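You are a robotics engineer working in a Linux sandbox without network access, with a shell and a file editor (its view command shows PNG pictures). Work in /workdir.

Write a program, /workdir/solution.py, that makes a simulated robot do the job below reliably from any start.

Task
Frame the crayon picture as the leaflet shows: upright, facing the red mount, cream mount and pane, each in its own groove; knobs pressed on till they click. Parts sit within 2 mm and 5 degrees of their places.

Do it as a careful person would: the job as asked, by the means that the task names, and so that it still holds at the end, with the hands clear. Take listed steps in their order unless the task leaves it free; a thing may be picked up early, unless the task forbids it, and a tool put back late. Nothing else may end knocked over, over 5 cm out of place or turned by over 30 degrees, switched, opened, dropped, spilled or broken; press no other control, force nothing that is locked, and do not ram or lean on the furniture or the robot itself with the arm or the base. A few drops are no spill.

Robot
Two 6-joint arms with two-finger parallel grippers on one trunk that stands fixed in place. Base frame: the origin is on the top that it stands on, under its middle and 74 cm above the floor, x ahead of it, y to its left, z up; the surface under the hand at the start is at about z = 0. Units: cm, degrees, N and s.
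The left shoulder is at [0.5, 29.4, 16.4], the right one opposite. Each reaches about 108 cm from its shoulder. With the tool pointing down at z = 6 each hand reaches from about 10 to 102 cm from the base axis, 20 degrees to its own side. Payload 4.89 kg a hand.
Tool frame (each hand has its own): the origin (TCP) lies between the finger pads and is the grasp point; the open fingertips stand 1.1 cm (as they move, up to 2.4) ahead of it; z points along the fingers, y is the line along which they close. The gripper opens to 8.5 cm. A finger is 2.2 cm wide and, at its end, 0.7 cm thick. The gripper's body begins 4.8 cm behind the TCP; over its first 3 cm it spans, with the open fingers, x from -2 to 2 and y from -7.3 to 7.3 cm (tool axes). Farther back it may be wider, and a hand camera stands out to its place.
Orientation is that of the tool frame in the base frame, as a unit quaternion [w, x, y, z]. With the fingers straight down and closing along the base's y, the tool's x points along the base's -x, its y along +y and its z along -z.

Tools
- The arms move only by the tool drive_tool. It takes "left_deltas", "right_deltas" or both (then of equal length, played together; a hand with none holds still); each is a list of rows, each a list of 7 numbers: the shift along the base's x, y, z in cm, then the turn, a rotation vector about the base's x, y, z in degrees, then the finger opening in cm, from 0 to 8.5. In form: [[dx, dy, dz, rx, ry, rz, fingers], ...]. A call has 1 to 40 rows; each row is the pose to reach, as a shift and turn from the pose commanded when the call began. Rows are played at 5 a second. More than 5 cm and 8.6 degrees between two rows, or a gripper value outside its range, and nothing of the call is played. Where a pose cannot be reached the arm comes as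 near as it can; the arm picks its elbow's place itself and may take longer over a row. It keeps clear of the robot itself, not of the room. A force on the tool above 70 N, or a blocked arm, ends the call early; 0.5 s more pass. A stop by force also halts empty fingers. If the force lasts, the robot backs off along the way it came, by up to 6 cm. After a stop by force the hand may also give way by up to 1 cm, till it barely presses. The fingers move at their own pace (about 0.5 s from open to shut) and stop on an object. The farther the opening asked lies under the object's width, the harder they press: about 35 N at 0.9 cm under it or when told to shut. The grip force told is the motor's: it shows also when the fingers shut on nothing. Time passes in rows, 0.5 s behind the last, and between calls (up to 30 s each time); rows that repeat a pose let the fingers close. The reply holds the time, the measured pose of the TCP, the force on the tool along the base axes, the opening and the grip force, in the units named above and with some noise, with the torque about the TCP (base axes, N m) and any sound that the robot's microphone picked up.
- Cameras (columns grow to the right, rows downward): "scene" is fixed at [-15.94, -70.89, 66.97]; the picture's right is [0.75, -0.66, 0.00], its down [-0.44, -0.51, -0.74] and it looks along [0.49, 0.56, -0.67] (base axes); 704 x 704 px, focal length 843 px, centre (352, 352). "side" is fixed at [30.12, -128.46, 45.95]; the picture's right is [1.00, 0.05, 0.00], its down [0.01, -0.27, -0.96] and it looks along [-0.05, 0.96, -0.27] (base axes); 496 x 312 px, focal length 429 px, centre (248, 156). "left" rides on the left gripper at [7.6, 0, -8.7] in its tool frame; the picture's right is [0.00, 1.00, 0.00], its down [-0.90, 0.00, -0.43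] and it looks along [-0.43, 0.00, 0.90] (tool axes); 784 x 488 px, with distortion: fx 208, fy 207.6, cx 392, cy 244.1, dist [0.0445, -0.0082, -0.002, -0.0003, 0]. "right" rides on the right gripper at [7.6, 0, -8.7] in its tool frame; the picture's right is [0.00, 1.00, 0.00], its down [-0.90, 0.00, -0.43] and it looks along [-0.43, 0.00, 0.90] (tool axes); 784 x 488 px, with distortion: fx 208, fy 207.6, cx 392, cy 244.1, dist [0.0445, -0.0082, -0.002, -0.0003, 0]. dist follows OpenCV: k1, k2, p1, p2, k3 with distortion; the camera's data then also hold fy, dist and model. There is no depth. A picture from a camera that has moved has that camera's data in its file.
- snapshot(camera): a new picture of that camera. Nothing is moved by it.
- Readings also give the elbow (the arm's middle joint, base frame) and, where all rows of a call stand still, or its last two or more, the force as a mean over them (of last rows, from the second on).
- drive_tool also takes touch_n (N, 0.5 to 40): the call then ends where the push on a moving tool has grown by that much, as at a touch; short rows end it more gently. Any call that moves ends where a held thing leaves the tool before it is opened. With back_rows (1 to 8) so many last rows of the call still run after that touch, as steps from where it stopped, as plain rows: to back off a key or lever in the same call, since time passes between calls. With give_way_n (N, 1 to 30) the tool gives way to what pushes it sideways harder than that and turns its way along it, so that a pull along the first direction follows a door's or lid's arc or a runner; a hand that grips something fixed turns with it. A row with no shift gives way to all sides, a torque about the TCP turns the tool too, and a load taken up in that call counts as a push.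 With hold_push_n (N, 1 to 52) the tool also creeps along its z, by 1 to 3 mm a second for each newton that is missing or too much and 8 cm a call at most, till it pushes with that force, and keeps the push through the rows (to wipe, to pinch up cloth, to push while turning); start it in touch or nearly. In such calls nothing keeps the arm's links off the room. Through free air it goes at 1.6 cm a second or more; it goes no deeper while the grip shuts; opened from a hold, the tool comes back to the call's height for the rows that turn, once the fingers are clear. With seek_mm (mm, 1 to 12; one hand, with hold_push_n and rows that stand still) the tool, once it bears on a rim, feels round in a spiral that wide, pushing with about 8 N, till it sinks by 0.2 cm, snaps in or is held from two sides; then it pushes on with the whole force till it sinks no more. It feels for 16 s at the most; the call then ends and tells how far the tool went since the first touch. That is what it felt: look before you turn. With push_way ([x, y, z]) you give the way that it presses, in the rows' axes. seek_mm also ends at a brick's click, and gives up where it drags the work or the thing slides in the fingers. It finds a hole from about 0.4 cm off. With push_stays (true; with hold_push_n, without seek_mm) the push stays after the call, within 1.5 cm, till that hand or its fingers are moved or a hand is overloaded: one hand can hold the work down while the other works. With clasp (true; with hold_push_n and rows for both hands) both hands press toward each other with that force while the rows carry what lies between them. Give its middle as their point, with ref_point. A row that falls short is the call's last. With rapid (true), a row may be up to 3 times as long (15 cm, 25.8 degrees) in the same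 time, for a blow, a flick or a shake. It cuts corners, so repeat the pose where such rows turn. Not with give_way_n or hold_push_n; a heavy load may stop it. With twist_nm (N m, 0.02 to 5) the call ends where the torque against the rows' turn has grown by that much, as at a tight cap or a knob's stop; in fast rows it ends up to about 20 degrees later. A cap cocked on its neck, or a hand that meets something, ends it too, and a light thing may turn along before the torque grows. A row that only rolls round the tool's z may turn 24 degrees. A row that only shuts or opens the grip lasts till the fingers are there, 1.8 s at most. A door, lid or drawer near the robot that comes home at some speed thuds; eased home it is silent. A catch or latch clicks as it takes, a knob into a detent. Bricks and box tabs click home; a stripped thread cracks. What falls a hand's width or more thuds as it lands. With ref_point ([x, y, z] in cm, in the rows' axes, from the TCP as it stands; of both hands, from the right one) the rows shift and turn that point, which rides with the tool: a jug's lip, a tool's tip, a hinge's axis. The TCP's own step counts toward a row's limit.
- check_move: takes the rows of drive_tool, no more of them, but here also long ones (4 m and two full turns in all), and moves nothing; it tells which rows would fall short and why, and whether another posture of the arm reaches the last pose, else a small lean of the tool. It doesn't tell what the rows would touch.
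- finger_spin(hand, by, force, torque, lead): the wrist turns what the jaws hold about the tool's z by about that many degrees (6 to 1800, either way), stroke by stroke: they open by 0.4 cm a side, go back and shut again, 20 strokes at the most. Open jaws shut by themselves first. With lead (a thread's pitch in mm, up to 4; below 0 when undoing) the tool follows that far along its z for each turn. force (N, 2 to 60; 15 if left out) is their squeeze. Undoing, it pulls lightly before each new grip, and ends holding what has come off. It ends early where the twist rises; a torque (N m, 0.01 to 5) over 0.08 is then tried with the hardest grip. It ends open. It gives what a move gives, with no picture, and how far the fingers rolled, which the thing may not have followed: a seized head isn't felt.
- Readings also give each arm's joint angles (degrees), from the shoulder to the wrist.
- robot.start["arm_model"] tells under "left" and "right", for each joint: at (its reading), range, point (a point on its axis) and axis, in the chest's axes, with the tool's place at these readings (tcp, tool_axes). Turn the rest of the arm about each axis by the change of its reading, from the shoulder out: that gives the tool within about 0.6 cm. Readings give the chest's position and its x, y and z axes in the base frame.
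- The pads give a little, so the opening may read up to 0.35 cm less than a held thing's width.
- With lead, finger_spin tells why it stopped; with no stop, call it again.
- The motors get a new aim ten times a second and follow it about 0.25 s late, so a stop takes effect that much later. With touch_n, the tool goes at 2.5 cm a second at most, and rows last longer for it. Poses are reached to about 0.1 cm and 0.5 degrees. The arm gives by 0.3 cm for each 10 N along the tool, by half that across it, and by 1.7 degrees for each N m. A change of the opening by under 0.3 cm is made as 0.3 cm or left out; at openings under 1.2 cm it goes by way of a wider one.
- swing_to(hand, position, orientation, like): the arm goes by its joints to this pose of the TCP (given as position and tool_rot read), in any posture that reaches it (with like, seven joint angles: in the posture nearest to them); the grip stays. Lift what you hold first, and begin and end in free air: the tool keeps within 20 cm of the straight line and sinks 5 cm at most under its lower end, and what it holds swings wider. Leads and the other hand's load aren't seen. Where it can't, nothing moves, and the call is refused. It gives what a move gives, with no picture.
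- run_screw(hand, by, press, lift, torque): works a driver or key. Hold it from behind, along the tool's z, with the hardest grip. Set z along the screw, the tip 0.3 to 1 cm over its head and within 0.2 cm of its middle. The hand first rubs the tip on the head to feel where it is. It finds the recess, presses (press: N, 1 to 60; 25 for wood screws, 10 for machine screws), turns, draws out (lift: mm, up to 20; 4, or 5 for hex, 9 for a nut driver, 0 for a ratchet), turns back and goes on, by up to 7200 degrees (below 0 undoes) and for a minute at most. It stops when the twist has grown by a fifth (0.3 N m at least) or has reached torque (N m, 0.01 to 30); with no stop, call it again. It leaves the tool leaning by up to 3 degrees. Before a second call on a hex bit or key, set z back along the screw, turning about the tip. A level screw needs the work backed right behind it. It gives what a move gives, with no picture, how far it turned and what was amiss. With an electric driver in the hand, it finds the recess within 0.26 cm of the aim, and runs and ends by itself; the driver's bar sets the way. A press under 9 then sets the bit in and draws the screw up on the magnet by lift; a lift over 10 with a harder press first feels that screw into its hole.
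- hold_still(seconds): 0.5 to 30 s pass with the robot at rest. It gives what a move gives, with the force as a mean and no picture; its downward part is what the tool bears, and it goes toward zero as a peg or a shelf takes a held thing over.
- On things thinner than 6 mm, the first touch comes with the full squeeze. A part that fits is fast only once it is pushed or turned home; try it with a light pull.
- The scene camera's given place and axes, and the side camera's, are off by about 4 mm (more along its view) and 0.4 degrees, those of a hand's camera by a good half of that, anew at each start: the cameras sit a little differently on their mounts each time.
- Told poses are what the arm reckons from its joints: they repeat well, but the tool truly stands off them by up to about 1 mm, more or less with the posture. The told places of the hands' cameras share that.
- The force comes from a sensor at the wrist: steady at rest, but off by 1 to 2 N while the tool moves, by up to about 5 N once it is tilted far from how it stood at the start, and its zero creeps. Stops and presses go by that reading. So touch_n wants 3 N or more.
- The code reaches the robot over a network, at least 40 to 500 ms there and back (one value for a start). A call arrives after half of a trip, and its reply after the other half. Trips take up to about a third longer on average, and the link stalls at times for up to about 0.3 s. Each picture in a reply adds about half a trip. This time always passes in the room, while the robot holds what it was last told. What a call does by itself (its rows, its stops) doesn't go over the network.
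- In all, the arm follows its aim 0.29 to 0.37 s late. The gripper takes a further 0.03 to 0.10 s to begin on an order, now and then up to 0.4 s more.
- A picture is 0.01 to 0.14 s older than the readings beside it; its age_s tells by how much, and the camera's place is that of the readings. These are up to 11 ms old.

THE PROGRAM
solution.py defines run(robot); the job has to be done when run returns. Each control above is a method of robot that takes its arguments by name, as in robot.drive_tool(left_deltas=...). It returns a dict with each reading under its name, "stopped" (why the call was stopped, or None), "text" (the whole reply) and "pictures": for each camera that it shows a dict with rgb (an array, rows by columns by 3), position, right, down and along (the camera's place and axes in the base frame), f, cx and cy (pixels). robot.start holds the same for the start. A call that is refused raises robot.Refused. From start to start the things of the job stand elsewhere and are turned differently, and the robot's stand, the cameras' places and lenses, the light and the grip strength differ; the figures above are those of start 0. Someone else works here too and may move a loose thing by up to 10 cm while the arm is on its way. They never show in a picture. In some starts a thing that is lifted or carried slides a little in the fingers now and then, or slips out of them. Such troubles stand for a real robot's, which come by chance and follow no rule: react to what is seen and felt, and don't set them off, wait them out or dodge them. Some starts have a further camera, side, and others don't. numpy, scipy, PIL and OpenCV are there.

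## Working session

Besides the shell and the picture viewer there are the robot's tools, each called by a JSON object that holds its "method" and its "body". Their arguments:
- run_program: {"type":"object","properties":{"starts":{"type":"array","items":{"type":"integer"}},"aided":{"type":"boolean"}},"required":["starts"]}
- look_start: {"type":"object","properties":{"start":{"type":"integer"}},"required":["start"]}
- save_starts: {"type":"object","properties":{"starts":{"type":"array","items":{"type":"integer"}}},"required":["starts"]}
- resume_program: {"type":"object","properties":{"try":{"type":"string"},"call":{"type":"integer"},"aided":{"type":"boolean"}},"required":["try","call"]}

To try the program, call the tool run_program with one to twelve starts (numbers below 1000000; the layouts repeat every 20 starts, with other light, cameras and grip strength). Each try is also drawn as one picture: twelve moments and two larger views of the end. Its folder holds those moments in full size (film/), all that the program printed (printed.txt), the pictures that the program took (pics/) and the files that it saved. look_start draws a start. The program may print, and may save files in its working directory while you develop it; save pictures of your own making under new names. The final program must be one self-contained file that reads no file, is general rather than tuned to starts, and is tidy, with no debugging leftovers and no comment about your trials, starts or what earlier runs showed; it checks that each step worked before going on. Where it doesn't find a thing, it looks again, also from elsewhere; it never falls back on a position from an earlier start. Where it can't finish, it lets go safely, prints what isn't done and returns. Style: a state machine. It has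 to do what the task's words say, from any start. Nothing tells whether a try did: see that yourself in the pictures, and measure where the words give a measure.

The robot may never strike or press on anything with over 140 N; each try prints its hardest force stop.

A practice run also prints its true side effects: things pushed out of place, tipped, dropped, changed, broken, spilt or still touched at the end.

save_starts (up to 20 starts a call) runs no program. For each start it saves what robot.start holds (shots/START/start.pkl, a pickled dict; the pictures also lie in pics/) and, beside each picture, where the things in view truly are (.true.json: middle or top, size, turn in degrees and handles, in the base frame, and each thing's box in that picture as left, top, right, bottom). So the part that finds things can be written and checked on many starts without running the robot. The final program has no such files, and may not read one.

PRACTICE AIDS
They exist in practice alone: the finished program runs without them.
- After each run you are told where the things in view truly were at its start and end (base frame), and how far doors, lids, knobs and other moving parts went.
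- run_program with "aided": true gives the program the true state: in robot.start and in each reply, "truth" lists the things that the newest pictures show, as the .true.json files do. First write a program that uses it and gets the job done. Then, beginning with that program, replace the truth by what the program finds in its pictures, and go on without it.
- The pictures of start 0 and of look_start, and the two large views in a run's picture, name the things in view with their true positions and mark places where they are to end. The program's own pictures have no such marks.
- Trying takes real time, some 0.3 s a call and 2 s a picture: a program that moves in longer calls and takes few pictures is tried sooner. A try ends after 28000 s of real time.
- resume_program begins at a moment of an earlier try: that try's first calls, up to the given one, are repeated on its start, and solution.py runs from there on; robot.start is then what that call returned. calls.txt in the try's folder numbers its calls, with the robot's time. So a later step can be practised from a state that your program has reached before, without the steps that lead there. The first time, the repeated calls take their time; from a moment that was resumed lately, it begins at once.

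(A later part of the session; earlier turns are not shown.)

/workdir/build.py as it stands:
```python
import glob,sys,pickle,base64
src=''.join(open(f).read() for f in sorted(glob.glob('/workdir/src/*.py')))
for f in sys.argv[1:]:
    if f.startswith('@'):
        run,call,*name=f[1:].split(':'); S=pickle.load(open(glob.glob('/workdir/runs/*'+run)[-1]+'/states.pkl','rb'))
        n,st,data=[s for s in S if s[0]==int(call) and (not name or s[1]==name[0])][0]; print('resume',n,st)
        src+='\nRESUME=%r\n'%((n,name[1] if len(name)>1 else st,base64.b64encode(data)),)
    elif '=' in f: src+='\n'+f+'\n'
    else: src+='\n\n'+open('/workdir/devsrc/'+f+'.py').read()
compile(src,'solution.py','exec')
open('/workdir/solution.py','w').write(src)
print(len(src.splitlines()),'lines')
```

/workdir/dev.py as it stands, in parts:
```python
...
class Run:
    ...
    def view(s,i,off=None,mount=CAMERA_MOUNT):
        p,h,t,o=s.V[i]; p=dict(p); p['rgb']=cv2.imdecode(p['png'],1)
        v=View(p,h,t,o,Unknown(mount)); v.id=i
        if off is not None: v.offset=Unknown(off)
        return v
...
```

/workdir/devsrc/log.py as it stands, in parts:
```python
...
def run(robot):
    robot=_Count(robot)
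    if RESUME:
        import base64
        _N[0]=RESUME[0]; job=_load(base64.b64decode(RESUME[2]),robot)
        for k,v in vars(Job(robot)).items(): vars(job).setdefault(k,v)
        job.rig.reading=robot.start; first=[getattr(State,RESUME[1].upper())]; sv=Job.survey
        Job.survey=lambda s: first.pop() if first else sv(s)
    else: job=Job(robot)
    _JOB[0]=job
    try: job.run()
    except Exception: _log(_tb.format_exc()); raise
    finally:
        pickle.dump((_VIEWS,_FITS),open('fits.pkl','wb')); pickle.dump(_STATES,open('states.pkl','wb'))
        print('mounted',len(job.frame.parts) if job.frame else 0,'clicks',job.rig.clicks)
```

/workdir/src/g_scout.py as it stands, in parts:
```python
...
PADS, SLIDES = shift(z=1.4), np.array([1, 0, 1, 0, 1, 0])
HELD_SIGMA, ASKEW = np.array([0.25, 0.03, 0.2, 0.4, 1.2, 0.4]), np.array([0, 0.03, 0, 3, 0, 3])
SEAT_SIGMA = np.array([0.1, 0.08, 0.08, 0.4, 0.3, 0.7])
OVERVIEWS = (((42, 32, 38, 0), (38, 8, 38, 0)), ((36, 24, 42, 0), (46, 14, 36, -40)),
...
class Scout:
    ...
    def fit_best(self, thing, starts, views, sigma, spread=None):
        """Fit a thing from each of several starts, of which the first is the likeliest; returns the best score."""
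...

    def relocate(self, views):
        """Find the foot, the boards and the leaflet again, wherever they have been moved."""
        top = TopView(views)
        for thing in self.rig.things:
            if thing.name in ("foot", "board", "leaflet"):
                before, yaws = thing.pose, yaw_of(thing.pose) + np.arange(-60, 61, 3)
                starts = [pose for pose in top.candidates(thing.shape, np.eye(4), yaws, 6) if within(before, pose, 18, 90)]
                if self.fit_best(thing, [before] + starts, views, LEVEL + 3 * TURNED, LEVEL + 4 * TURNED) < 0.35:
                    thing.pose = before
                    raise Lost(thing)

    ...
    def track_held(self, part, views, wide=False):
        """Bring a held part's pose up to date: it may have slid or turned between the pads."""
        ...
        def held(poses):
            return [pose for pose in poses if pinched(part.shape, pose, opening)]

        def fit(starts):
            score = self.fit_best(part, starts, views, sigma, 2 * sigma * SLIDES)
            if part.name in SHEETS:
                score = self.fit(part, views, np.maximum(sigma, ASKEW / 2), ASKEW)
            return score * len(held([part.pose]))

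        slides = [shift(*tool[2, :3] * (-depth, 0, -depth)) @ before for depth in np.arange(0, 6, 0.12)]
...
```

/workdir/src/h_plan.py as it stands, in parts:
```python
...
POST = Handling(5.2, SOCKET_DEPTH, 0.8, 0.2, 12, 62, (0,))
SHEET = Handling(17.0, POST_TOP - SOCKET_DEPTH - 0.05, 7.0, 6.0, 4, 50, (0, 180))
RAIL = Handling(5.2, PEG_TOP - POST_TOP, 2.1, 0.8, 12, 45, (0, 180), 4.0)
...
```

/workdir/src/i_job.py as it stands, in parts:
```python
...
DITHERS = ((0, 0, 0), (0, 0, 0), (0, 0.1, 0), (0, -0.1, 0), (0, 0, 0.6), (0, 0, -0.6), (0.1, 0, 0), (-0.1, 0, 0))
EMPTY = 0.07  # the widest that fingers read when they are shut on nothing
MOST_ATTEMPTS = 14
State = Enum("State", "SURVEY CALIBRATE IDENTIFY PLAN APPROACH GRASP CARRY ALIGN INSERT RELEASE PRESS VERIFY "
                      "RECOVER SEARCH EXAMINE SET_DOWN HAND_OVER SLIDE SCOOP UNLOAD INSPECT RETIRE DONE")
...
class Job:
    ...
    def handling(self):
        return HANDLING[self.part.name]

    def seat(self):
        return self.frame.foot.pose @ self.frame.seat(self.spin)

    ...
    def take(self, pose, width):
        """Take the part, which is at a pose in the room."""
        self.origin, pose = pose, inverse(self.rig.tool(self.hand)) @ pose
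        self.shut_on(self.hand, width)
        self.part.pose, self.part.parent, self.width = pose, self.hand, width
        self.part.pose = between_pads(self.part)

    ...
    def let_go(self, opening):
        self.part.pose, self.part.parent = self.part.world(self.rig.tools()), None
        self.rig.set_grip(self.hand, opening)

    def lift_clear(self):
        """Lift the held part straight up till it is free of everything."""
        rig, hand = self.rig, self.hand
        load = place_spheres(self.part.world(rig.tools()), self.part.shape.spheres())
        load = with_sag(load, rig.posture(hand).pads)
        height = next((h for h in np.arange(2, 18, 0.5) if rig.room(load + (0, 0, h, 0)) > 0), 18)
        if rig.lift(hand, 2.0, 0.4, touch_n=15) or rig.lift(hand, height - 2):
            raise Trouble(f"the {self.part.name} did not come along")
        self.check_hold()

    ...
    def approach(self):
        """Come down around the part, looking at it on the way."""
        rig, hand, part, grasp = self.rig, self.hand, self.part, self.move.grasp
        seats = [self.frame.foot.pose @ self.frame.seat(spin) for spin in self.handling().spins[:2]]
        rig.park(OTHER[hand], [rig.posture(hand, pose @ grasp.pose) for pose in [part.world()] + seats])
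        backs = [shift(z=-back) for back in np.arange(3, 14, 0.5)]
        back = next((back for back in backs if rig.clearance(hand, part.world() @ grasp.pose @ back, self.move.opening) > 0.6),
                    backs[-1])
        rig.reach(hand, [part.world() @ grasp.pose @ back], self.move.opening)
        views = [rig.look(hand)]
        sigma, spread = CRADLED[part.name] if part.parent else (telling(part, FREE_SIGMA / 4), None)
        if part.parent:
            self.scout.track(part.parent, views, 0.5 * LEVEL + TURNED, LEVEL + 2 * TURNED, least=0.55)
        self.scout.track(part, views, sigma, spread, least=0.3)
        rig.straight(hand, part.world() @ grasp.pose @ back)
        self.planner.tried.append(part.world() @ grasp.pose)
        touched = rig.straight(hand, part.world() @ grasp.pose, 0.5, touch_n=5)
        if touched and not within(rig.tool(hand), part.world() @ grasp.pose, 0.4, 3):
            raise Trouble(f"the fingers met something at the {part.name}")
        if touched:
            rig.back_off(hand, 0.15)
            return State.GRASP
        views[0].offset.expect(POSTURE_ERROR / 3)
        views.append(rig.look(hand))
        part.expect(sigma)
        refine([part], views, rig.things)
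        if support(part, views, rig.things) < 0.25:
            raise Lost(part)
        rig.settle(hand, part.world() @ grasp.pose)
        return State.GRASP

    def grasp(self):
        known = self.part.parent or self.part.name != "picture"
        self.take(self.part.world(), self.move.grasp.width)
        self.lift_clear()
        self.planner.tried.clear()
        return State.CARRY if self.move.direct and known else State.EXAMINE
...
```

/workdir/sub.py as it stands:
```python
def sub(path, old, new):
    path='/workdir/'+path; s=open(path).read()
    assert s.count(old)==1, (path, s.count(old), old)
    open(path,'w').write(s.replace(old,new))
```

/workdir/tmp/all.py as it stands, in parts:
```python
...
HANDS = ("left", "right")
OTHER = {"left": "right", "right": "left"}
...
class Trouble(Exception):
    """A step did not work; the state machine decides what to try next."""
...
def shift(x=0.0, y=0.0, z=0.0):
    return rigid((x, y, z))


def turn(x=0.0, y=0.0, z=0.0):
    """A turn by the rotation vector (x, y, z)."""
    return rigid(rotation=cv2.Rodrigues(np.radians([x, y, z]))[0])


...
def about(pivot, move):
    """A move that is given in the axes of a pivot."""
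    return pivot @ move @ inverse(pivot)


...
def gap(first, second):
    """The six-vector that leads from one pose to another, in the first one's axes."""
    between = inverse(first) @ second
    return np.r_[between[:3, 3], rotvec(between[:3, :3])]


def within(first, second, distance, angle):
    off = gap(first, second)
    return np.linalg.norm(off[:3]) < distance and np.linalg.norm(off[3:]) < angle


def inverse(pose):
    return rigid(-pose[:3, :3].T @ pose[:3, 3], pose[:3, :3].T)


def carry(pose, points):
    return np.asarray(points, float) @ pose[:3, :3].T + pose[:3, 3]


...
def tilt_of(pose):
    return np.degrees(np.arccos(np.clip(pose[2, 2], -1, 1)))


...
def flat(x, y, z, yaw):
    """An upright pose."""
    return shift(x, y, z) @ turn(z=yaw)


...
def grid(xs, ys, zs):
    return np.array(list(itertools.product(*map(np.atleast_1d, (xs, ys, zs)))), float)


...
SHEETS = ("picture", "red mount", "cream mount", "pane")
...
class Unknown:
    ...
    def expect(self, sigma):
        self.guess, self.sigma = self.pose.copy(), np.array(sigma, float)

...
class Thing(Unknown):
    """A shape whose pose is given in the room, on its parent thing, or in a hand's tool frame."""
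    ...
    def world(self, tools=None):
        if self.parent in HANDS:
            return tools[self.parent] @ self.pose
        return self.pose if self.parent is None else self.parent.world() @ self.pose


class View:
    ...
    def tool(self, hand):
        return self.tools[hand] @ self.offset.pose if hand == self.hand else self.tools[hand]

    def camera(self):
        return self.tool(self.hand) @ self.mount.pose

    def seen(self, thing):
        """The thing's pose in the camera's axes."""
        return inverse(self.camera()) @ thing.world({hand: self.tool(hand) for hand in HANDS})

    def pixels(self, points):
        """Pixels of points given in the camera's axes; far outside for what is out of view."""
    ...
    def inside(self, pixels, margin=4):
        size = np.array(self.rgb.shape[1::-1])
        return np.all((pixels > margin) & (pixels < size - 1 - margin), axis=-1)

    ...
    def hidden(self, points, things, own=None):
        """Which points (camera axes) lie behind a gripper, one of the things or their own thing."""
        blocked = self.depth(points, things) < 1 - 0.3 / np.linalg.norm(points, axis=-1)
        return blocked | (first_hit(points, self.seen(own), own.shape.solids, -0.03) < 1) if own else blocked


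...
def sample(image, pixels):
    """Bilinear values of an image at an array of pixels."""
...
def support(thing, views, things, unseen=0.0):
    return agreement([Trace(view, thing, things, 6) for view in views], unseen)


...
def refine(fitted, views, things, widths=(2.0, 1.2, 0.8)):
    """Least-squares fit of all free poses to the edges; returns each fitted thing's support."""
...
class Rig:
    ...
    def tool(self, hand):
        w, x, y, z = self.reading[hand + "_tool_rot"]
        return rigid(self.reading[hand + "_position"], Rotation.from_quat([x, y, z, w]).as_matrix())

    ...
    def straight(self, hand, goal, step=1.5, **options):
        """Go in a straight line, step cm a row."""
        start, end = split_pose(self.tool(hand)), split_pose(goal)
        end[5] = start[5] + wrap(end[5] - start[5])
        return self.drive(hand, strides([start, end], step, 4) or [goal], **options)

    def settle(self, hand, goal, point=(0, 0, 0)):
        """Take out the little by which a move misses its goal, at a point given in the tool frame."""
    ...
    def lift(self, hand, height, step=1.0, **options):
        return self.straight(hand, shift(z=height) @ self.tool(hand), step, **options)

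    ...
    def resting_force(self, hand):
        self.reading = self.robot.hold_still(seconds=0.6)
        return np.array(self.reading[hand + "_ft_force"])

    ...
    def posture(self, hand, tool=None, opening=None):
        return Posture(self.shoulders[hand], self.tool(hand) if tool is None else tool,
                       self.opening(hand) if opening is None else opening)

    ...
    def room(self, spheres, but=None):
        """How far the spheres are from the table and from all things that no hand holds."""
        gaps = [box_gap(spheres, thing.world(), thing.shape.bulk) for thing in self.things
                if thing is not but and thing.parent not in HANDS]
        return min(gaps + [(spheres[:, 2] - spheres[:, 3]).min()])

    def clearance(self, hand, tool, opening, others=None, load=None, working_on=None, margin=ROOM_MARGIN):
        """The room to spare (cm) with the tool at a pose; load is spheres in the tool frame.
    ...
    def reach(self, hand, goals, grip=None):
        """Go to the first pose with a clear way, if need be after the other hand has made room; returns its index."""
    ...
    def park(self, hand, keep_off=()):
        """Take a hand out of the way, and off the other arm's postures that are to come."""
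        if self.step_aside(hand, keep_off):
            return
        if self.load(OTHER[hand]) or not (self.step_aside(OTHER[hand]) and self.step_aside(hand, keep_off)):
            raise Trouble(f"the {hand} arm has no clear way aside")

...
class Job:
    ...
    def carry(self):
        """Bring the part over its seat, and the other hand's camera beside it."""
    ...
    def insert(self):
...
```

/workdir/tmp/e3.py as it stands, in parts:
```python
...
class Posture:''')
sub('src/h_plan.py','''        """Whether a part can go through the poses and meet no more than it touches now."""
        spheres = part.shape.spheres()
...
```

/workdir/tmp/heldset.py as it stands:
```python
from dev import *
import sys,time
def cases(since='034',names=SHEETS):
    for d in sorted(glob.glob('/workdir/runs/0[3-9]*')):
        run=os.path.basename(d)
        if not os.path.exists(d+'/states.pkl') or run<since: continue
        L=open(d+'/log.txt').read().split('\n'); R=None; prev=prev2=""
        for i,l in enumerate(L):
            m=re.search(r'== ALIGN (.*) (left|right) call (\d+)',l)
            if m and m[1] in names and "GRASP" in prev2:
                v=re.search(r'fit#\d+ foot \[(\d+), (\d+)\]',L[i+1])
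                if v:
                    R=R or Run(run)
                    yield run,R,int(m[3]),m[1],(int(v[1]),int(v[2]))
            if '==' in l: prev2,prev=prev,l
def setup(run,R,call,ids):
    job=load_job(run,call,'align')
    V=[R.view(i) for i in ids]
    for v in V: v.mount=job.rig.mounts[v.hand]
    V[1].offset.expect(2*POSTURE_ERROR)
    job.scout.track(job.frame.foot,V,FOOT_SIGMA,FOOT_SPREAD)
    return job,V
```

```bash
cd /workdir && cp -r src tmp/src_1930 && cat > tmp/e100.py <<'EOF'
from sub import sub
g='/workdir/src/g_scout.py'; j='/workdir/src/i_job.py'
sub(g,'''    def relocate(self, views):''','''    def upright(self, part):
        """A part's pose in the room; for a sheet in a slot, where it stands without a lean and so will not bind."""
        for slot in self.slots if part.name in SHEETS else ():
            x, y, z = (local := inverse(slot.world()) @ part.world())[:3, 3]
            if abs(x) < 1 and abs(y) < 0.6 and abs(z) < 0.5 and tilt_of(local) < 8 and abs(local[1, 0]) < 0.06:
                return slot.world() @ flat(x, 0, 0, 180 * (local[0, 0] < 0))
        return part.world()

    def relocate(self, views):''')
sub(j,'''        rig, hand, part, grasp = self.rig, self.hand, self.part, self.move.grasp
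        seats = [self.frame.foot.pose @ self.frame.seat(spin) for spin in self.handling().spins[:2]]
        rig.park(OTHER[hand], [rig.posture(hand, pose @ grasp.pose) for pose in [part.world()] + seats])
        backs = [shift(z=-back) for back in np.arange(3, 14, 0.5)]
        back = next((back for back in backs if rig.clearance(hand, part.world() @ grasp.pose @ back, self.move.opening) > 0.6),
                    backs[-1])
        rig.reach(hand, [part.world() @ grasp.pose @ back], self.move.opening)
''','''        rig, hand, part, grasp, opening = self.rig, self.hand, self.part, self.move.grasp, self.move.opening

        def goal(back=0.0):
            return self.scout.upright(part) @ grasp.pose @ shift(z=-back)

        seats = [self.frame.foot.pose @ self.frame.seat(spin) @ grasp.pose for spin in self.handling().spins[:2]]
        rig.park(OTHER[hand], [rig.posture(hand, tool) for tool in [goal()] + seats])
        back = next((back for back in np.arange(3, 13.5, 0.5) if rig.clearance(hand, goal(back), opening) > 0.6), 13.5)
        rig.reach(hand, [goal(back)], opening)
''')
sub(j,'''        rig.straight(hand, part.world() @ grasp.pose @ back)
        self.planner.tried.append(part.world() @ grasp.pose)
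        touched = rig.straight(hand, part.world() @ grasp.pose, 0.5, touch_n=5)
        if touched and not within(rig.tool(hand), part.world() @ grasp.pose, 0.4, 3):
''','''        rig.straight(hand, goal(back))
        self.planner.tried.append(goal())
        touched = rig.straight(hand, goal(), 0.5, touch_n=5)
        if touched and not within(rig.tool(hand), goal(), 0.4, 3):
''')
sub(j,'''        rig.settle(hand, part.world() @ grasp.pose)
        return State.GRASP

    def grasp(self):
        known = self.part.parent or self.part.name != "picture"
        self.take(self.part.world(), self.move.grasp.width)
        self.lift_clear()
''','''        rig.settle(hand, goal())
        return State.GRASP

    def grasp(self):
        """Take the part, and make sure that nothing else comes up with it."""
        rig, hand, known = self.rig, self.hand, self.part.parent or self.part.name != "picture"
        empty, start = rig.resting_force(hand), rig.tool(hand)
        self.take(self.scout.upright(self.part), self.move.grasp.width)
        if rig.lift(hand, 2.0, 0.4, touch_n=15) or (empty - rig.resting_force(hand))[2] > HEAVIEST:
            rig.straight(hand, start, 0.2, touch_n=15)
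            self.let_go(self.move.opening)
            raise Trouble(f"the {self.part.name} does not come free")
        self.lift_clear()
''')
sub(j,'''        height = next((h for h in np.arange(2, 18, 0.5) if rig.room(load + (0, 0, h, 0)) > 0), 18)
        if rig.lift(hand, 2.0, 0.4, touch_n=15) or rig.lift(hand, height - 2):
            raise Trouble(f"the {self.part.name} did not come along")
''','''        height = next((h for h in np.arange(0, 18, 0.5) if rig.room(load + (0, 0, h, 0)) > 0), 18)
        if rig.lift(hand, height):
            raise Trouble(f"the {self.part.name} did not come along")
''')
sub(j,'''EMPTY = 0.07 ''','''HEAVIEST = 3.0  # N; more than any one part weighs
EMPTY = 0.07 ''')
EOF
./py tmp/e100.py && grep -n "lift_clear" src/*.py && python3 build.py log skew @039_start304:143:plan
```

```text
Traceback (most recent call last):
  File "/workdir/tmp/e100.py", line 3, in <module>
    sub(g,'''    def relocate(self, views):''','''    def upright(self, part):
    ~~~^^^^^^^^^^^^^^^^^^^^^^^^^^^^^^^^^^^^^^^^^^^^^^^^^^^^^^^^^^^^^^^^^^^^^^^
  File "/workdir/sub.py", line 2, in sub
    path='/workdir/'+path; s=open(path).read()
                             ~~~~^^^^^^
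FileNotFoundError: [Errno 2] No such file or directory: '/workdir//workdir/src/g_scout.py'
```

{"method": "resume_program", "body": {"try": "039_start304", "call": 143, "aided": true}}

```text
start 304: the program ran to its end; ended at 438 s after 18 calls; force stops 0; side effects: frame mount cream is still touched; picture: runs/041_start304/film.png
truly, at the start (base frame, cm): slate frame foot middle [30.7, 11.5, 1.3], turned 87.0 degrees; grooved frame post middle [42.8, -28.5, 8.8], turned -81.0 degrees; grooved frame post middle [43.9, -35.9, 8.8], turned -81.0 degrees; frame top rail middle [35.8, -22.5, 3.3], turned 9.0 degrees; mounted crayon picture middle [29.1, 42.3, 6.7], turned -77.0 degrees; red window mount middle [41.3, 45.0, 6.6], turned -77.0 degrees; cream window mount middle [23.1, 41.0, 6.6], turned -77.0 degrees; acrylic pane middle [35.2, 43.7, 6.6], turned -77.0 degrees; brass frame knob middle [30.9, -30.3, 2.7], turned -81.0 degrees; brass frame knob middle [32.1, -37.8, 2.7], turned -81.0 degrees; picture frame leaflet middle [62.5, 7.4, 13.3], turned -92.0 degrees; sheet board middle [33.1, 43.2, 0.9], turned -77.0 degrees; frame parts board middle [37.0, -30.4, 1.6], turned -81.0 degrees
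truly, at the end (base frame, cm): slate frame foot middle [30.7, 11.5, 1.3], turned 87.0 degrees; grooved frame post middle [31.2, 20.5, 9.4], turned -93.0 degrees; grooved frame post middle [30.1, 2.6, 9.4], turned 87.0 degrees; frame top rail middle [35.8, -22.5, 3.3], turned 9.0 degrees; mounted crayon picture middle [31.7, 11.5, 8.7], turned -93.0 degrees; red window mount middle [31.0, 11.5, 8.7], turned -93.0 degrees; cream window mount middle [30.7, 11.6, 25.8], turned -92.0 degrees; acrylic pane middle [35.2, 43.7, 6.6], turned -77.0 degrees; brass frame knob middle [30.9, -30.3, 2.7], turned -81.0 degrees; brass frame knob middle [32.1, -37.8, 2.7], turned -81.0 degrees; picture frame leaflet middle [62.5, 7.4, 13.3], turned -92.0 degrees; sheet board middle [33.1, 43.2, 0.9], turned -77.0 degrees; frame parts board middle [37.0, -30.4, 1.6], turned -81.0 degrees
approach centre off [ 0.03 -0.07 -0.08] yaw 0.5 tilt 3.0 (3.1) 2.59
take centre off [0.05 0.01 0.02] yaw 0.8 tilt 3.0 (3.2) 0.17
lift centre off [-0.   -0.33  0.01] yaw 1.4 tilt 1.0 (2.9) 0.17
carry centre off [ 0.04 -0.4   0.04] yaw 1.2 tilt 4.0 (0.1) 0.17
Not done: the cream mount is not put in; the pane is not put in; the rail is not put in; the knob is not put in; the knob is not put in
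mounted 4 clicks 0
```

```bash
cd /workdir && sed -i "s#'/workdir/src/#'src/#g; s/if rig.lift(hand, height):/if rig.lift(hand, height, 0.5, touch_n=15):/" tmp/e100.py && ./py tmp/e100.py && grep -n "lift_clear" src/*.py && python3 build.py log skew @039_start304:143:plan
```

```text
src/i_job.py:94:    def lift_clear(self):
src/i_job.py:191:        self.lift_clear()
src/i_job.py:363:                self.lift_clear()
src/i_job.py:481:        self.lift_clear()
src/i_job.py:490:                self.lift_clear()
resume 143 plan
2567 lines
```

{"method": "resume_program", "body": {"try": "039_start304", "call": 143, "aided": true}}

```text
start 304: the program ran to its end; ended at 445 s after 21 calls; force stops 0; side effects: frame mount cream is still touched; picture: runs/042_start304/film.png
truly, at the start (base frame, cm): slate frame foot middle [30.7, 11.5, 1.3], turned 87.0 degrees; grooved frame post middle [42.8, -28.5, 8.8], turned -81.0 degrees; grooved frame post middle [43.9, -35.9, 8.8], turned -81.0 degrees; frame top rail middle [35.8, -22.5, 3.3], turned 9.0 degrees; mounted crayon picture middle [29.1, 42.3, 6.7], turned -77.0 degrees; red window mount middle [41.3, 45.0, 6.6], turned -77.0 degrees; cream window mount middle [23.1, 41.0, 6.6], turned -77.0 degrees; acrylic pane middle [35.2, 43.7, 6.6], turned -77.0 degrees; brass frame knob middle [30.9, -30.3, 2.7], turned -81.0 degrees; brass frame knob middle [32.1, -37.8, 2.7], turned -81.0 degrees; picture frame leaflet middle [62.5, 7.4, 13.3], turned -92.0 degrees; sheet board middle [33.1, 43.2, 0.9], turned -77.0 degrees; frame parts board middle [37.0, -30.4, 1.6], turned -81.0 degrees
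truly, at the end (base frame, cm): slate frame foot middle [30.7, 11.5, 1.3], turned 87.0 degrees; grooved frame post middle [31.2, 20.5, 9.4], turned -93.0 degrees; grooved frame post middle [30.1, 2.6, 9.4], turned 87.0 degrees; frame top rail middle [35.8, -22.5, 3.3], turned 9.0 degrees; mounted crayon picture middle [31.7, 11.5, 8.7], turned -93.0 degrees; red window mount middle [31.0, 11.5, 8.7], turned -93.0 degrees; cream window mount middle [30.8, 11.6, 25.7], turned -92.0 degrees; acrylic pane middle [35.2, 43.7, 6.6], turned -77.0 degrees; brass frame knob middle [30.9, -30.3, 2.7], turned -81.0 degrees; brass frame knob middle [32.1, -37.8, 2.7], turned -81.0 degrees; picture frame leaflet middle [62.5, 7.4, 13.3], turned -92.0 degrees; sheet board middle [33.1, 43.2, 0.9], turned -77.0 degrees; frame parts board middle [37.0, -30.4, 1.6], turned -81.0 degrees
approach centre off [ 0.03 -0.06 -0.07] yaw 0.7 tilt 3.0 (3.0) 2.59
take centre off [-0.   -0.06  0.04] yaw 0.7 tilt 0.0 (0.0) 0.17
lift centre off [ 0.06 -0.38 -0.  ] yaw 0.6 tilt 4.0 (0.1) 0.17
carry centre off [ 0.02 -0.43 -0.02] yaw 0.9 tilt 4.0 (0.2) 0.17
Not done: the cream mount is not put in; the pane is not put in; the rail is not put in; the knob is not put in; the knob is not put in
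mounted 4 clicks 0
```

```bash
cd /workdir && python3 build.py log skew DEPTH=1.6 @039_start304:143:plan
```

```text
resume 143 plan
2569 lines
```

{"method": "resume_program", "body": {"try": "039_start304", "call": 143, "aided": true}}

```text
start 304: the program ran to its end; ended at 443 s after 21 calls; force stops 0; side effects: frame mount cream is still touched; picture: runs/043_start304/film.png
truly, at the start (base frame, cm): slate frame foot middle [30.7, 11.5, 1.3], turned 87.0 degrees; grooved frame post middle [42.8, -28.5, 8.8], turned -81.0 degrees; grooved frame post middle [43.9, -35.9, 8.8], turned -81.0 degrees; frame top rail middle [35.8, -22.5, 3.3], turned 9.0 degrees; mounted crayon picture middle [29.1, 42.3, 6.7], turned -77.0 degrees; red window mount middle [41.3, 45.0, 6.6], turned -77.0 degrees; cream window mount middle [23.1, 41.0, 6.6], turned -77.0 degrees; acrylic pane middle [35.2, 43.7, 6.6], turned -77.0 degrees; brass frame knob middle [30.9, -30.3, 2.7], turned -81.0 degrees; brass frame knob middle [32.1, -37.8, 2.7], turned -81.0 degrees; picture frame leaflet middle [62.5, 7.4, 13.3], turned -92.0 degrees; sheet board middle [33.1, 43.2, 0.9], turned -77.0 degrees; frame parts board middle [37.0, -30.4, 1.6], turned -81.0 degrees
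truly, at the end (base frame, cm): slate frame foot middle [30.7, 11.5, 1.3], turned 87.0 degrees; grooved frame post middle [31.2, 20.5, 9.4], turned -93.0 degrees; grooved frame post middle [30.1, 2.6, 9.4], turned 87.0 degrees; frame top rail middle [35.8, -22.5, 3.3], turned 9.0 degrees; mounted crayon picture middle [31.7, 11.5, 8.7], turned -93.0 degrees; red window mount middle [31.0, 11.5, 8.7], turned -93.0 degrees; cream window mount middle [30.4, 11.8, 25.7], turned -93.0 degrees; acrylic pane middle [35.2, 43.7, 6.6], turned -77.0 degrees; brass frame knob middle [30.9, -30.3, 2.7], turned -81.0 degrees; brass frame knob middle [32.1, -37.8, 2.7], turned -81.0 degrees; picture frame leaflet middle [62.5, 7.4, 13.3], turned -92.0 degrees; sheet board middle [33.1, 43.2, 0.9], turned -77.0 degrees; frame parts board middle [37.0, -30.4, 1.6], turned -81.0 degrees
approach centre off [ 0.03 -0.05 -0.07] yaw 0.6 tilt 3.0 (3.1) 2.59
take centre off [0.15 0.05 0.04] yaw -0.4 tilt 0.0 (0.1) 0.17
lift centre off [ 0.12  0.02 -0.03] yaw -0.4 tilt 0.0 (0.1) 0.17
carry centre off [ 0.16 -0.   -0.04] yaw -0.2 tilt 0.0 (0.3) 0.17
Not done: the cream mount is not put in; the pane is not put in; the rail is not put in; the knob is not put in; the knob is not put in
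mounted 4 clicks 0
```

```bash
cd /workdir && grep -H "plan.*cream" runs/0{2[5-9],3[0-9]}*/log.txt | sed 's/  */ /g' | cut -c1-120; python3 build.py log skew DEPTH=1.6 @034_start134:152:plan
```

```text
runs/026_start21/log.txt: 408.4 plan left cream mount grasp [ 0. -0. 11.29 0. 0. 180. ] open 2.6 direct True
runs/026_start43/log.txt: 455.5 plan left cream mount grasp [ -0.07 0. 11.28 -0. -20. 180. ] open 2.6 direct True
runs/026_start43/log.txt: 660.7 plan left cream mount grasp [ 0. -0. 12.69 0. 0. 180. ] open 2.6 direct True
runs/026_start43/log.txt:1053.9 plan left cream mount grasp [ 0. -0. 12.69 0. 0. 180. ] open 2.6 direct True
runs/026_start43/log.txt:1808.2 plan left cream mount grasp [-0. 0. 11.29 0. -0. 0. ] open 2.6 direct True
runs/026_start43/log.txt:1989.7 plan left cream mount grasp [ 0. -0. 12.69 0. 0. 180. ] open 2.6 direct True
runs/027_start107/log.txt: 406.1 plan right cream mount grasp [-0. 0. 11.29 0. -0. 0. ] open 2.6 direct True
runs/027_start107/log.txt: 521.5 plan right cream mount grasp [-0. 0. 11.29 0. -0. 0. ] open 2.6 direct True
runs/027_start107/log.txt: 656.7 plan right cream mount grasp [-0. 0. 11.29 0. -0. 0. ] open 2.6 direct True
runs/027_start107/log.txt: 785.7 plan right cream mount grasp [-0. 0. 11.29 0. -0. 0. ] open 2.6 direct True
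runs/027_start107/log.txt: 912.9 plan right cream mount grasp [ 0. -0. 11.29 0. 0. 180. ] open 2.6 direct True
runs/027_start43/log.txt: 383.5 plan left cream mount grasp [ -0.07 0. 11.28 -0. -20. 180. ] open 2.6 direct True
runs/027_start48/log.txt: 326.8 plan right cream mount grasp [-0. 0. 11.29 0. -0. 0. ] open 2.6 direct True
runs/027_start48/log.txt: 431.1 plan right cream mount grasp [-0. 0. 11.29 0. -0. 0. ] open 2.6 direct True
runs/027_start48/log.txt: 552.1 plan right cream mount grasp [-0. 0. 11.29 0. -0. 0. ] open 2.6 direct True
runs/027_start48/log.txt: 675.6 plan right cream mount grasp [-0. 0. 11.29 0. -0. 0. ] open 2.6 direct True
runs/027_start48/log.txt: 786.2 plan right cream mount grasp [-0. 0. 11.29 0. -0. 0. ] open 2.6 direct True
runs/028_start103/log.txt: 409.6 plan left cream mount grasp [ -0.07 0. 11.28 -0. -20. 180. ] open 2.6 direct True
runs/028_start122/log.txt: 393.4 plan right cream mount grasp [ 2.95 0. 11.29 0. -10. 0. ] open 2.6 direct True
runs/028_start127/log.txt: 402.8 plan left cream mount grasp [ -0.76 0. 12.5 -0. -28. 180. ] open 2.6 direct True
runs/028_start128/log.txt: 407.6 plan left cream mount grasp [ -4.06 0. 12.28 0. -42. 0. ] open 2.6 direct True
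runs/028_start132/log.txt: 367.6 plan left cream mount grasp [ -0.14 0. 11.24 0. -42. 0. ] open 2.6 direct True
runs/034_start132/log.txt: 369.4 plan left cream mount grasp [ -0.14 0. 11.24 0. -42. 0. ] open 2.6 direct True
runs/034_start134/log.txt: 363.3 plan left cream mount grasp [ -3.12 0. 11.24 0. -42. 0. ] open 2.6 direct True
runs/037_start200/log.txt: 825.6 plan left cream mount grasp [-0. 0. 11.29 0. -0. 0. ] open 2.6 direct True
runs/038_start206/log.txt: 640.2 plan left cream mount grasp [ -0.07 0. 11.28 -0. -20. 180. ] open 2.6 direct True
runs/038_start206/log.txt: 762.7 plan right cream mount entry [ 33.63 23.51 5.02 -6.53 -31.54 -93.92] dip 47 1.6 17.04
runs/039_start300/log.txt: 333.0 plan left cream mount grasp [-0. 0. 11.29 0. -0. 0. ] open 2.6 direct True
runs/039_start301/log.txt: 375.4 plan left cream mount grasp [ 0. -0. 11.29 0. 0. 180. ] open 2.6 direct True
runs/039_start302/log.txt: 359.0 plan right cream mount grasp [ 2.95 0. 11.29 0. -10. 0. ] open 2.6 direct True
runs/039_start304/log.txt: 392.0 plan left cream mount grasp [ -0.1 0. 11.26 0. -28. 0. ] open 2.6 direct True
runs/039_start305/log.txt: 618.3 plan left cream mount grasp [ -0.04 0. 11.29 -0. -10. 180. ] open 2.6 direct True
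runs/039_start306/log.txt: 348.1 plan left cream mount grasp [ -0.07 0. 11.28 -0. -20. 180. ] open 2.6 direct True
runs/039_start307/log.txt: 386.3 plan left cream mount grasp [ -3.08 0. 11.26 -0. -28. 180. ] open 2.6 direct True
resume 152 plan
2569 lines
```

{"method": "resume_program", "body": {"try": "034_start134", "call": 152, "aided": true}}

```text
start 134: the program crashed; ended at 364 s after 0 calls; force stops 0; side effects: none; picture: runs/044_start134/film.png
truly, at the start (base frame, cm): slate frame foot middle [30.1, 5.1, 1.3], turned -81.0 degrees; grooved frame post middle [38.4, -34.2, 8.8], turned -86.0 degrees; grooved frame post middle [39.0, -41.7, 8.8], turned -86.0 degrees; frame top rail middle [31.9, -27.7, 3.3], turned 4.0 degrees; mounted crayon picture middle [24.9, 38.1, 6.7], turned -90.0 degrees; red window mount middle [37.4, 38.2, 6.6], turned -90.0 degrees; cream window mount middle [18.8, 38.1, 6.6], turned -90.0 degrees; acrylic pane middle [31.1, 38.2, 6.6], turned -90.0 degrees; brass frame knob middle [26.5, -35.1, 2.7], turned -86.0 degrees; brass frame knob middle [27.0, -42.6, 2.7], turned -86.0 degrees; picture frame leaflet middle [57.1, 5.6, 13.3], turned -88.0 degrees; sheet board middle [29.0, 38.2, 0.9], turned -90.0 degrees; frame parts board middle [32.5, -35.7, 1.6], turned -86.0 degrees
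truly, at the end (base frame, cm): slate frame foot middle [30.1, 5.1, 1.3], turned -81.0 degrees; grooved frame post middle [28.7, 14.0, 9.4], turned -82.0 degrees; grooved frame post middle [31.4, -3.8, 9.4], turned 98.0 degrees; frame top rail middle [31.9, -27.7, 3.3], turned 4.0 degrees; mounted crayon picture middle [31.1, 5.3, 8.7], turned -81.0 degrees; red window mount middle [30.4, 5.1, 8.7], turned -81.0 degrees; cream window mount middle [18.8, 38.1, 6.6], turned -90.0 degrees; acrylic pane middle [31.2, 38.2, 6.6], turned -90.0 degrees; brass frame knob middle [26.5, -35.1, 2.7], turned -86.0 degrees; brass frame knob middle [27.0, -42.6, 2.7], turned -86.0 degrees; picture frame leaflet middle [57.1, 5.6, 13.3], turned -88.0 degrees; sheet board middle [29.0, 38.2, 0.9], turned -90.0 degrees
mounted 4 clicks 0
Traceback (most recent call last):
  File "solution.py", line 2544, in run
    try: job.run()
         ~~~~~~~^^
  File "solution.py", line 1956, in run
    state = getattr(self, state.name.lower())()
  File "solution.py", line 2454, in g
    r=f(self,*a,**k)
  File "solution.py", line 2477, in g
    try: return f(self)
                ~^^^^^^
  File "solution.py", line 2055, in plan
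    if move := self.planner.pick(parts, ROOM_MARGIN) or self.planner.pick(parts, ROOM_MARGIN / 4):
               ~~~~~~~~~~~~~~~~~^^^^^^^^^^^^^^^^^^^^
  File "solution.py", line 1815, in pick
    cost += cramp + self.strain(hand, tool, room) + self.staleness(tool)
                                                    ~~~~~~~~~~~~~~^^^^^^
  File "solution.py", line 1786, in staleness
    return 40 * sum(within(pose, tool, 2.0, 25) for pose in self.tried)
                                                            ^^^^^^^^^^
AttributeError: 'Planner' object has no attribute 'tried'
```

```bash
cd /workdir && sed -i 's/^        job.rig.reading=robot.start; first=/        vars(job.planner).setdefault("tried",[])\n        job.rig.reading=robot.start; first=/' devsrc/log.py && python3 build.py log skew DEPTH=1.6 @034_start134:152:plan
```

```text
resume 152 plan
2570 lines
```

{"method": "resume_program", "body": {"try": "034_start134", "call": 152, "aided": true}}

```text
start 134: the program ran to its end; ended at 413 s after 20 calls; force stops 0; side effects: frame mount cream is still touched; picture: runs/045_start134/film.png
truly, at the start (base frame, cm): slate frame foot middle [30.1, 5.1, 1.3], turned -81.0 degrees; grooved frame post middle [38.4, -34.2, 8.8], turned -86.0 degrees; grooved frame post middle [39.0, -41.7, 8.8], turned -86.0 degrees; frame top rail middle [31.9, -27.7, 3.3], turned 4.0 degrees; mounted crayon picture middle [24.9, 38.1, 6.7], turned -90.0 degrees; red window mount middle [37.4, 38.2, 6.6], turned -90.0 degrees; cream window mount middle [18.8, 38.1, 6.6], turned -90.0 degrees; acrylic pane middle [31.1, 38.2, 6.6], turned -90.0 degrees; brass frame knob middle [26.5, -35.1, 2.7], turned -86.0 degrees; brass frame knob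 middle [27.0, -42.6, 2.7], turned -86.0 degrees; picture frame leaflet middle [57.1, 5.6, 13.3], turned -88.0 degrees; sheet board middle [29.0, 38.2, 0.9], turned -90.0 degrees; frame parts board middle [32.5, -35.7, 1.6], turned -86.0 degrees
truly, at the end (base frame, cm): slate frame foot middle [30.1, 5.1, 1.3], turned -81.0 degrees; grooved frame post middle [28.7, 14.0, 9.4], turned -82.0 degrees; grooved frame post middle [31.4, -3.8, 9.4], turned 98.0 degrees; frame top rail middle [31.9, -27.7, 3.3], turned 4.0 degrees; mounted crayon picture middle [31.1, 5.3, 8.7], turned -81.0 degrees; red window mount middle [30.4, 5.1, 8.7], turned -81.0 degrees; cream window mount middle [29.8, 5.2, 25.7], turned -81.0 degrees; acrylic pane middle [31.2, 38.2, 6.6], turned -90.0 degrees; brass frame knob middle [26.5, -35.1, 2.7], turned -86.0 degrees; brass frame knob middle [27.0, -42.6, 2.7], turned -86.0 degrees; picture frame leaflet middle [57.1, 5.6, 13.3], turned -88.0 degrees
approach centre off [ 0.04 -0.18 -0.05] yaw -0.3 tilt 3.0 (3.1) 2.58
take centre off [ 0.04 -0.03  0.03] yaw -0.2 tilt 1.0 (0.2) 0.2
lift centre off [ 0.05 -0.29 -0.02] yaw 1.0 tilt 4.0 (0.3) 0.2
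carry centre off [ 0.04 -0.08 -0.01] yaw 0.3 tilt 0.0 (0.2) 0.2
Not done: the cream mount is not put in; the pane is not put in; the rail is not put in; the knob is not put in; the knob is not put in
mounted 4 clicks 0
```

```bash
cd /workdir && n=$(grep -B1 "plan.*cream" runs/039_start300/log.txt | head -1 | sed 's/.*call \([0-9]*\).*/\1/'); echo $n; python3 build.py log skew DEPTH=1.6 @039_start300:$n:plan
```

```text
146
resume 146 plan
2570 lines
```

```bash
cd /workdir && cat > tmp/e101.py <<'EOF'
from sub import sub
g='src/g_scout.py'; h='src/h_plan.py'
sub(g,'''HELD_SIGMA, ASKEW = np.array([0.25, 0.03, 0.2, 0.4, 1.2, 0.4]), np.array([0, 0.03, 0, 3, 0, 3])
''','''HELD_SIGMA, ASKEW_SIGMA = np.array([0.25, 0.03, 0.2, 0.4, 1.2, 0.4]), np.array([0.25, 0.03, 0.2, 1.0, 1.2, 1.0])
SKEWS = [about(PADS, turn(x, 0, z)) for x, z in ((0, 0), (2, -2.5), (-2, 2.5), (2, 2.5), (-2, -2.5))]
''')
sub(g,'''        def fit(starts):
            score = self.fit_best(part, starts, views, sigma, 2 * sigma * SLIDES)
            if part.name in SHEETS:
                score = self.fit(part, views, np.maximum(sigma, ASKEW / 2), ASKEW)
            return score * len(held([part.pose]))
''','''        def fit_sheet(start):
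            """A sheet may also sit askew; the less it would have moved, the likelier."""
            part.pose = start
            score = self.fit(part, views, ASKEW_SIGMA, 2 * ASKEW_SIGMA)
            moved = gap(before @ part.pivot, part.pose @ part.pivot)
            return score - 0.025 * np.linalg.norm(moved[:3]) - 0.02 * np.linalg.norm(moved[[3, 5]]), part.pose

        def fit(starts):
            if part.name in SHEETS:
                fits = [fit_sheet(skew @ start) for start in [before] + starts for skew in SKEWS]
                score, part.pose = max(fits, key=lambda fit: fit[0])
                part.expect(ASKEW_SIGMA)
            else:
                score = self.fit_best(part, starts, views, sigma, 2 * sigma * SLIDES)
            return score * len(held([part.pose]))
''')
sub(h,"7.0, 6.0, 4, 50, (0, 180))","7.0, 6.0, 4, 50, (0, 180), 3.5)")
EOF
./py tmp/e101.py; cat > tmp/th.py <<'EOF'
import sys; sys.path.insert(0,'/workdir/tmp')
from heldset import *
last=None
for run,R,call,name,ids in cases(sys.argv[1] if len(sys.argv)>1 else '034'):
    try: job,V=setup(run,R,call,ids)
    except Lost: continue
    p=job.part; before=p.pose.copy(); t0=time.process_time()
    try: job.scout.track_held(p,V)
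    except Lost: print('LOST',end=' ')
    g=gap(before@p.pivot,p.pose@p.pivot); s=support(p,V,job.rig.things)
    print('\n'+run[-3:] if run!=last else '|',name[:4],'%.2f'%s,g[[0,2,3,4,5]].round(1),'%.0fs'%(time.process_time()-t0),end=' ',flush=True); last=run
EOF
time ./py tmp/th.py | sed 's/  */ /g; s/\[ /[/g; s/-0\. /0 /g; s/0\. /0 /g'
```

```text
132 pict 0.72 [0 -0.1 0.1 0.4 -0.2] 4s | red 0.45 [0 0 -0.1 0.1 -0.5] 4s | crea 0.55 [0.1 0 1.1 0.4 -2. ] 4s | pane 0.54 [0 0 0.1 0.2 -0.2] 4s 
134 pict 0.77 [0 0 -0.5 -0.2 0.2] 4s | red 0.76 [0 0 0.5 -0.2 0 ] 4s | crea 0.80 [0.4 -0.3 1. 1.1 -1.7] 4s | pane 0.59 [0.1 0 1. 0.4 0.2] 4s 
200 pict 0.73 [0 0 -0.1 -0.1 0.1] 4s | red 0.79 [0 -0.1 -0.1 -0.2 -0.1] 4s | crea 0.66 [0 -0.1 -0.3 -0.1 -0.1] 4s | pane 0.61 [0 -0.1 -0.4 -0.1 -0.1] 4s 
206 red 0.59 [0 0 0.1 -0.3 -0.1] 4s | pane 0.57 [0 0 0 -0.1 -0.1] 4s 
300 pict 0.68 [0 -0.1 0 -0.2 0 ] 4s | red 0.85 [0 0.4 0.1 -0.1 -0.1] 4s | crea 0.68 [0 1.4 -0.3 -0.2 -0.2] 4s | pane 0.56 [0 0 -0.5 0 0 ] 4s 
301 pict 0.62 [0 -0.1 0.8 0.1 0.1] 4s | red 0.73 [0 1. -0.1 0.1 0.1] 4s | crea 0.63 [0 -0.1 -0.4 0.4 -0.1] 4s | pane 0.49 [-0.1 -0.1 0.5 0.1 0.1] 4s 
302 pict 0.61 [0 0 0.8 0.1 0.1] 4s | red 0.63 [0 0 -0.2 0.1 0 ] 4s | crea 0.67 [0.1 -0.1 0.3 -0.2 -0.1] 5s | pane 0.44 [0.1 0 0.2 -0.4 0 ] 4s 
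303 pict 0.61 [0 0 0.1 -0.2 -0.1] 4s 
304 pict 0.76 [0 0 -0.6 0.1 0 ] 4s | red 0.78 [0 -0.1 -0.6 0.2 0 ] 4s | crea 0.55 [0.2 0 3.1 0 -3.5] 5s 
305 red 0.81 [0 0 -0.1 -0.2 0 ] 4s | crea 0.73 [0 0 -0.3 0.5 0 ] 5s | pane 0.59 [-0.1 -0.6 -0.3 0.7 0.1] 4s 
306 pict 0.78 [0 0 -0.3 -0.1 -0.1] 4s | red 0.65 [0 0 -0.3 -0.1 -0.1] 4s | crea 0.73 [0 0 -0.2 0 -0.1] 4s | pane 0.65 [0 0 -0.3 0 -0.1] 3s 
307 pict 0.74 [0 -0.1 -0.3 0.4 -0.1] 4s | red 0.59 [0 0 -0.3 -0.1 -0.2] 5s | crea 0.69 [0 0 -0.5 -0.3 -0.3] 5s | pane 0.59 [0 0 -1.1 -0.5 -0.1] 4s 
real	1m55.236s
user	2m57.166s
sys	0m4.314s
```

```bash
cd /workdir && cat > tmp/e102.py <<'EOF'
from sub import sub
g='src/g_scout.py'
sub(g,'''                part.expect(ASKEW_SIGMA)
''','''                part.expect(ASKEW_SIGMA)
                refine([part], views, things)
''')
EOF
./py tmp/e102.py; cat > tmp/cast.py <<'EOF'
from dev import *
import sys
def old(view):
    tones = np.log(cv2.GaussianBlur(view.rgb, (0, 0), 0.8) + 4)
    upper = tones[:len(tones) // 2:3, ::3].reshape(-1, 3)
    upper = upper[upper.mean(1) > np.log(50)]
    vivid = np.ptp(upper, axis=1)
    return np.median(upper[vivid <= np.percentile(vivid, 25)], axis=0)
def f(t): return np.array([t[0]-t[1],t[1]-t[2],t.mean()])
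for run in sys.argv[1:]:
    R=Run(run); seen={}; 
    for k,fit in enumerate(R.F):
        for v in fit['views']: seen.setdefault(v[0],k)
    out={h:[] for h in HANDS}
    for i,k in seen.items():
        _,T,_=R.fit(k) if False else (None,None,None)
        fit=R.F[k]; T=[Thing(n,p) for n,p,_,_ in fit['things']]
        for t,(_,_,par,piv) in zip(T,fit['things']): t.parent=T[par] if isinstance(par,int) else par
        v=R.view(i)
        P=carry(inverse(v.camera()),grid(np.arange(12,56,1.),np.arange(-55,55,1.),0)); px=v.pixels(P); ok=v.inside(px)&~v.hidden(P,T)
        if ok.sum()<50: continue
        tab=np.median(np.log(sample(v.rgb,px)[ok]+4),0)
        out[v.hand].append(np.r_[f(tab),f(old(v))])
    for h in HANDS:
        a=np.array(out[h]); print(run[-3:],h[0],len(a),'table',np.median(a[:,:3],0).round(2),'range',np.percentile(a[:,:3],[3,97],axis=0).T.round(2).tolist(),'old',np.percentile(a[:,3:],[3,97],axis=0).T.round(2).tolist())
EOF
./py tmp/cast.py 039_start300 039_start301 039_start302 039_start304 039_start305 039_start306 039_start307 037_start200 038_start206 034_start132
```

```text
300 l 36 table [-0.02  0.01  4.79] range [[-0.03, -0.01], [0.0, 0.02], [4.51, 4.91]] old [[-0.02, -0.01], [0.0, 0.01], [4.45, 4.95]]
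300 r 41 table [-0.04 -0.01  4.84] range [[-0.05, -0.02], [-0.01, 0.01], [4.58, 5.0]] old [[-0.03, 0.0], [-0.01, 0.02], [4.54, 5.1]]
301 l 39 table [-0.03 -0.02  4.9 ] range [[-0.04, -0.02], [-0.02, -0.01], [4.68, 5.03]] old [[-0.03, -0.0], [-0.01, 0.01], [4.37, 5.14]]
301 r 38 table [-0.03 -0.03  4.84] range [[-0.03, -0.02], [-0.04, -0.03], [4.65, 4.94]] old [[-0.02, 0.01], [-0.04, 0.01], [4.55, 5.25]]
302 l 39 table [-0.06 -0.    4.97] range [[-0.07, -0.05], [-0.01, 0.01], [4.8, 5.12]] old [[-0.06, -0.0], [-0.0, 0.04], [4.63, 5.55]]
302 r 38 table [-0.04 -0.    4.97] range [[-0.05, -0.04], [-0.01, 0.01], [4.77, 5.12]] old [[-0.04, -0.01], [-0.0, 0.03], [4.64, 5.25]]
304 l 43 table [0.04 0.04 4.85] range [[0.03, 0.08], [0.04, 0.06], [4.68, 5.08]] old [[0.03, 0.03], [0.03, 0.04], [4.75, 5.09]]
304 r 48 table [-0.06 -0.03  4.82] range [[-0.07, -0.06], [-0.03, -0.03], [4.49, 5.01]] old [[-0.06, -0.01], [-0.03, 0.02], [4.64, 5.48]]
305 l 88 table [-0.17 -0.08  4.93] range [[-0.19, -0.17], [-0.08, -0.06], [4.71, 5.1]] old [[-0.12, -0.03], [-0.02, 0.18], [4.72, 5.29]]
305 r 78 table [-0.01 -0.    4.88] range [[-0.01, -0.0], [-0.01, 0.01], [4.6, 5.03]] old [[-0.01, -0.0], [-0.01, 0.0], [4.59, 5.05]]
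306 l 38 table [0.01 0.04 4.83] range [[0.0, 0.03], [0.03, 0.05], [4.55, 5.01]] old [[-0.0, 0.01], [0.03, 0.04], [4.6, 5.03]]
306 r 37 table [-0.03  0.04  4.88] range [[-0.04, -0.03], [0.03, 0.05], [4.6, 5.06]] old [[-0.04, -0.03], [0.02, 0.04], [4.64, 5.06]]
307 l 40 table [0.02 0.01 4.76] range [[0.01, 0.05], [0.01, 0.03], [4.55, 4.93]] old [[0.01, 0.02], [0.01, 0.01], [4.61, 4.91]]
307 r 38 table [-0.07 -0.04  4.84] range [[-0.07, -0.06], [-0.04, -0.03], [4.68, 4.99]] old [[-0.06, -0.01], [-0.04, 0.02], [4.51, 5.52]]
200 l 69 table [-0.04 -0.02  4.84] range [[-0.05, -0.03], [-0.03, -0.01], [4.63, 5.0]] old [[-0.04, -0.01], [-0.02, 0.02], [4.51, 5.31]]
200 r 121 table [-0.07 -0.04  4.85] range [[-0.08, -0.05], [-0.04, -0.03], [4.58, 5.01]] old [[-0.07, -0.0], [-0.04, 0.05], [4.42, 5.45]]
206 l 127 table [-0.09 -0.05  4.82] range [[-0.1, -0.07], [-0.05, -0.03], [4.57, 5.03]] old [[-0.08, -0.01], [-0.04, 0.05], [4.32, 5.45]]
206 r 53 table [-0.04 -0.01  4.88] range [[-0.05, -0.03], [-0.02, -0.01], [4.5, 5.04]] old [[-0.04, 0.0], [-0.01, 0.03], [4.44, 5.33]]
132 l 42 table [-0.06 -0.03  4.84] range [[-0.06, -0.04], [-0.03, -0.02], [4.66, 5.0]] old [[-0.05, -0.0], [-0.02, 0.04], [4.32, 5.42]]
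132 r 43 table [-0.04  0.01  4.91] range [[-0.04, -0.03], [0.0, 0.02], [4.59, 5.09]] old [[-0.04, -0.02], [0.0, 0.02], [4.39, 5.15]]
```

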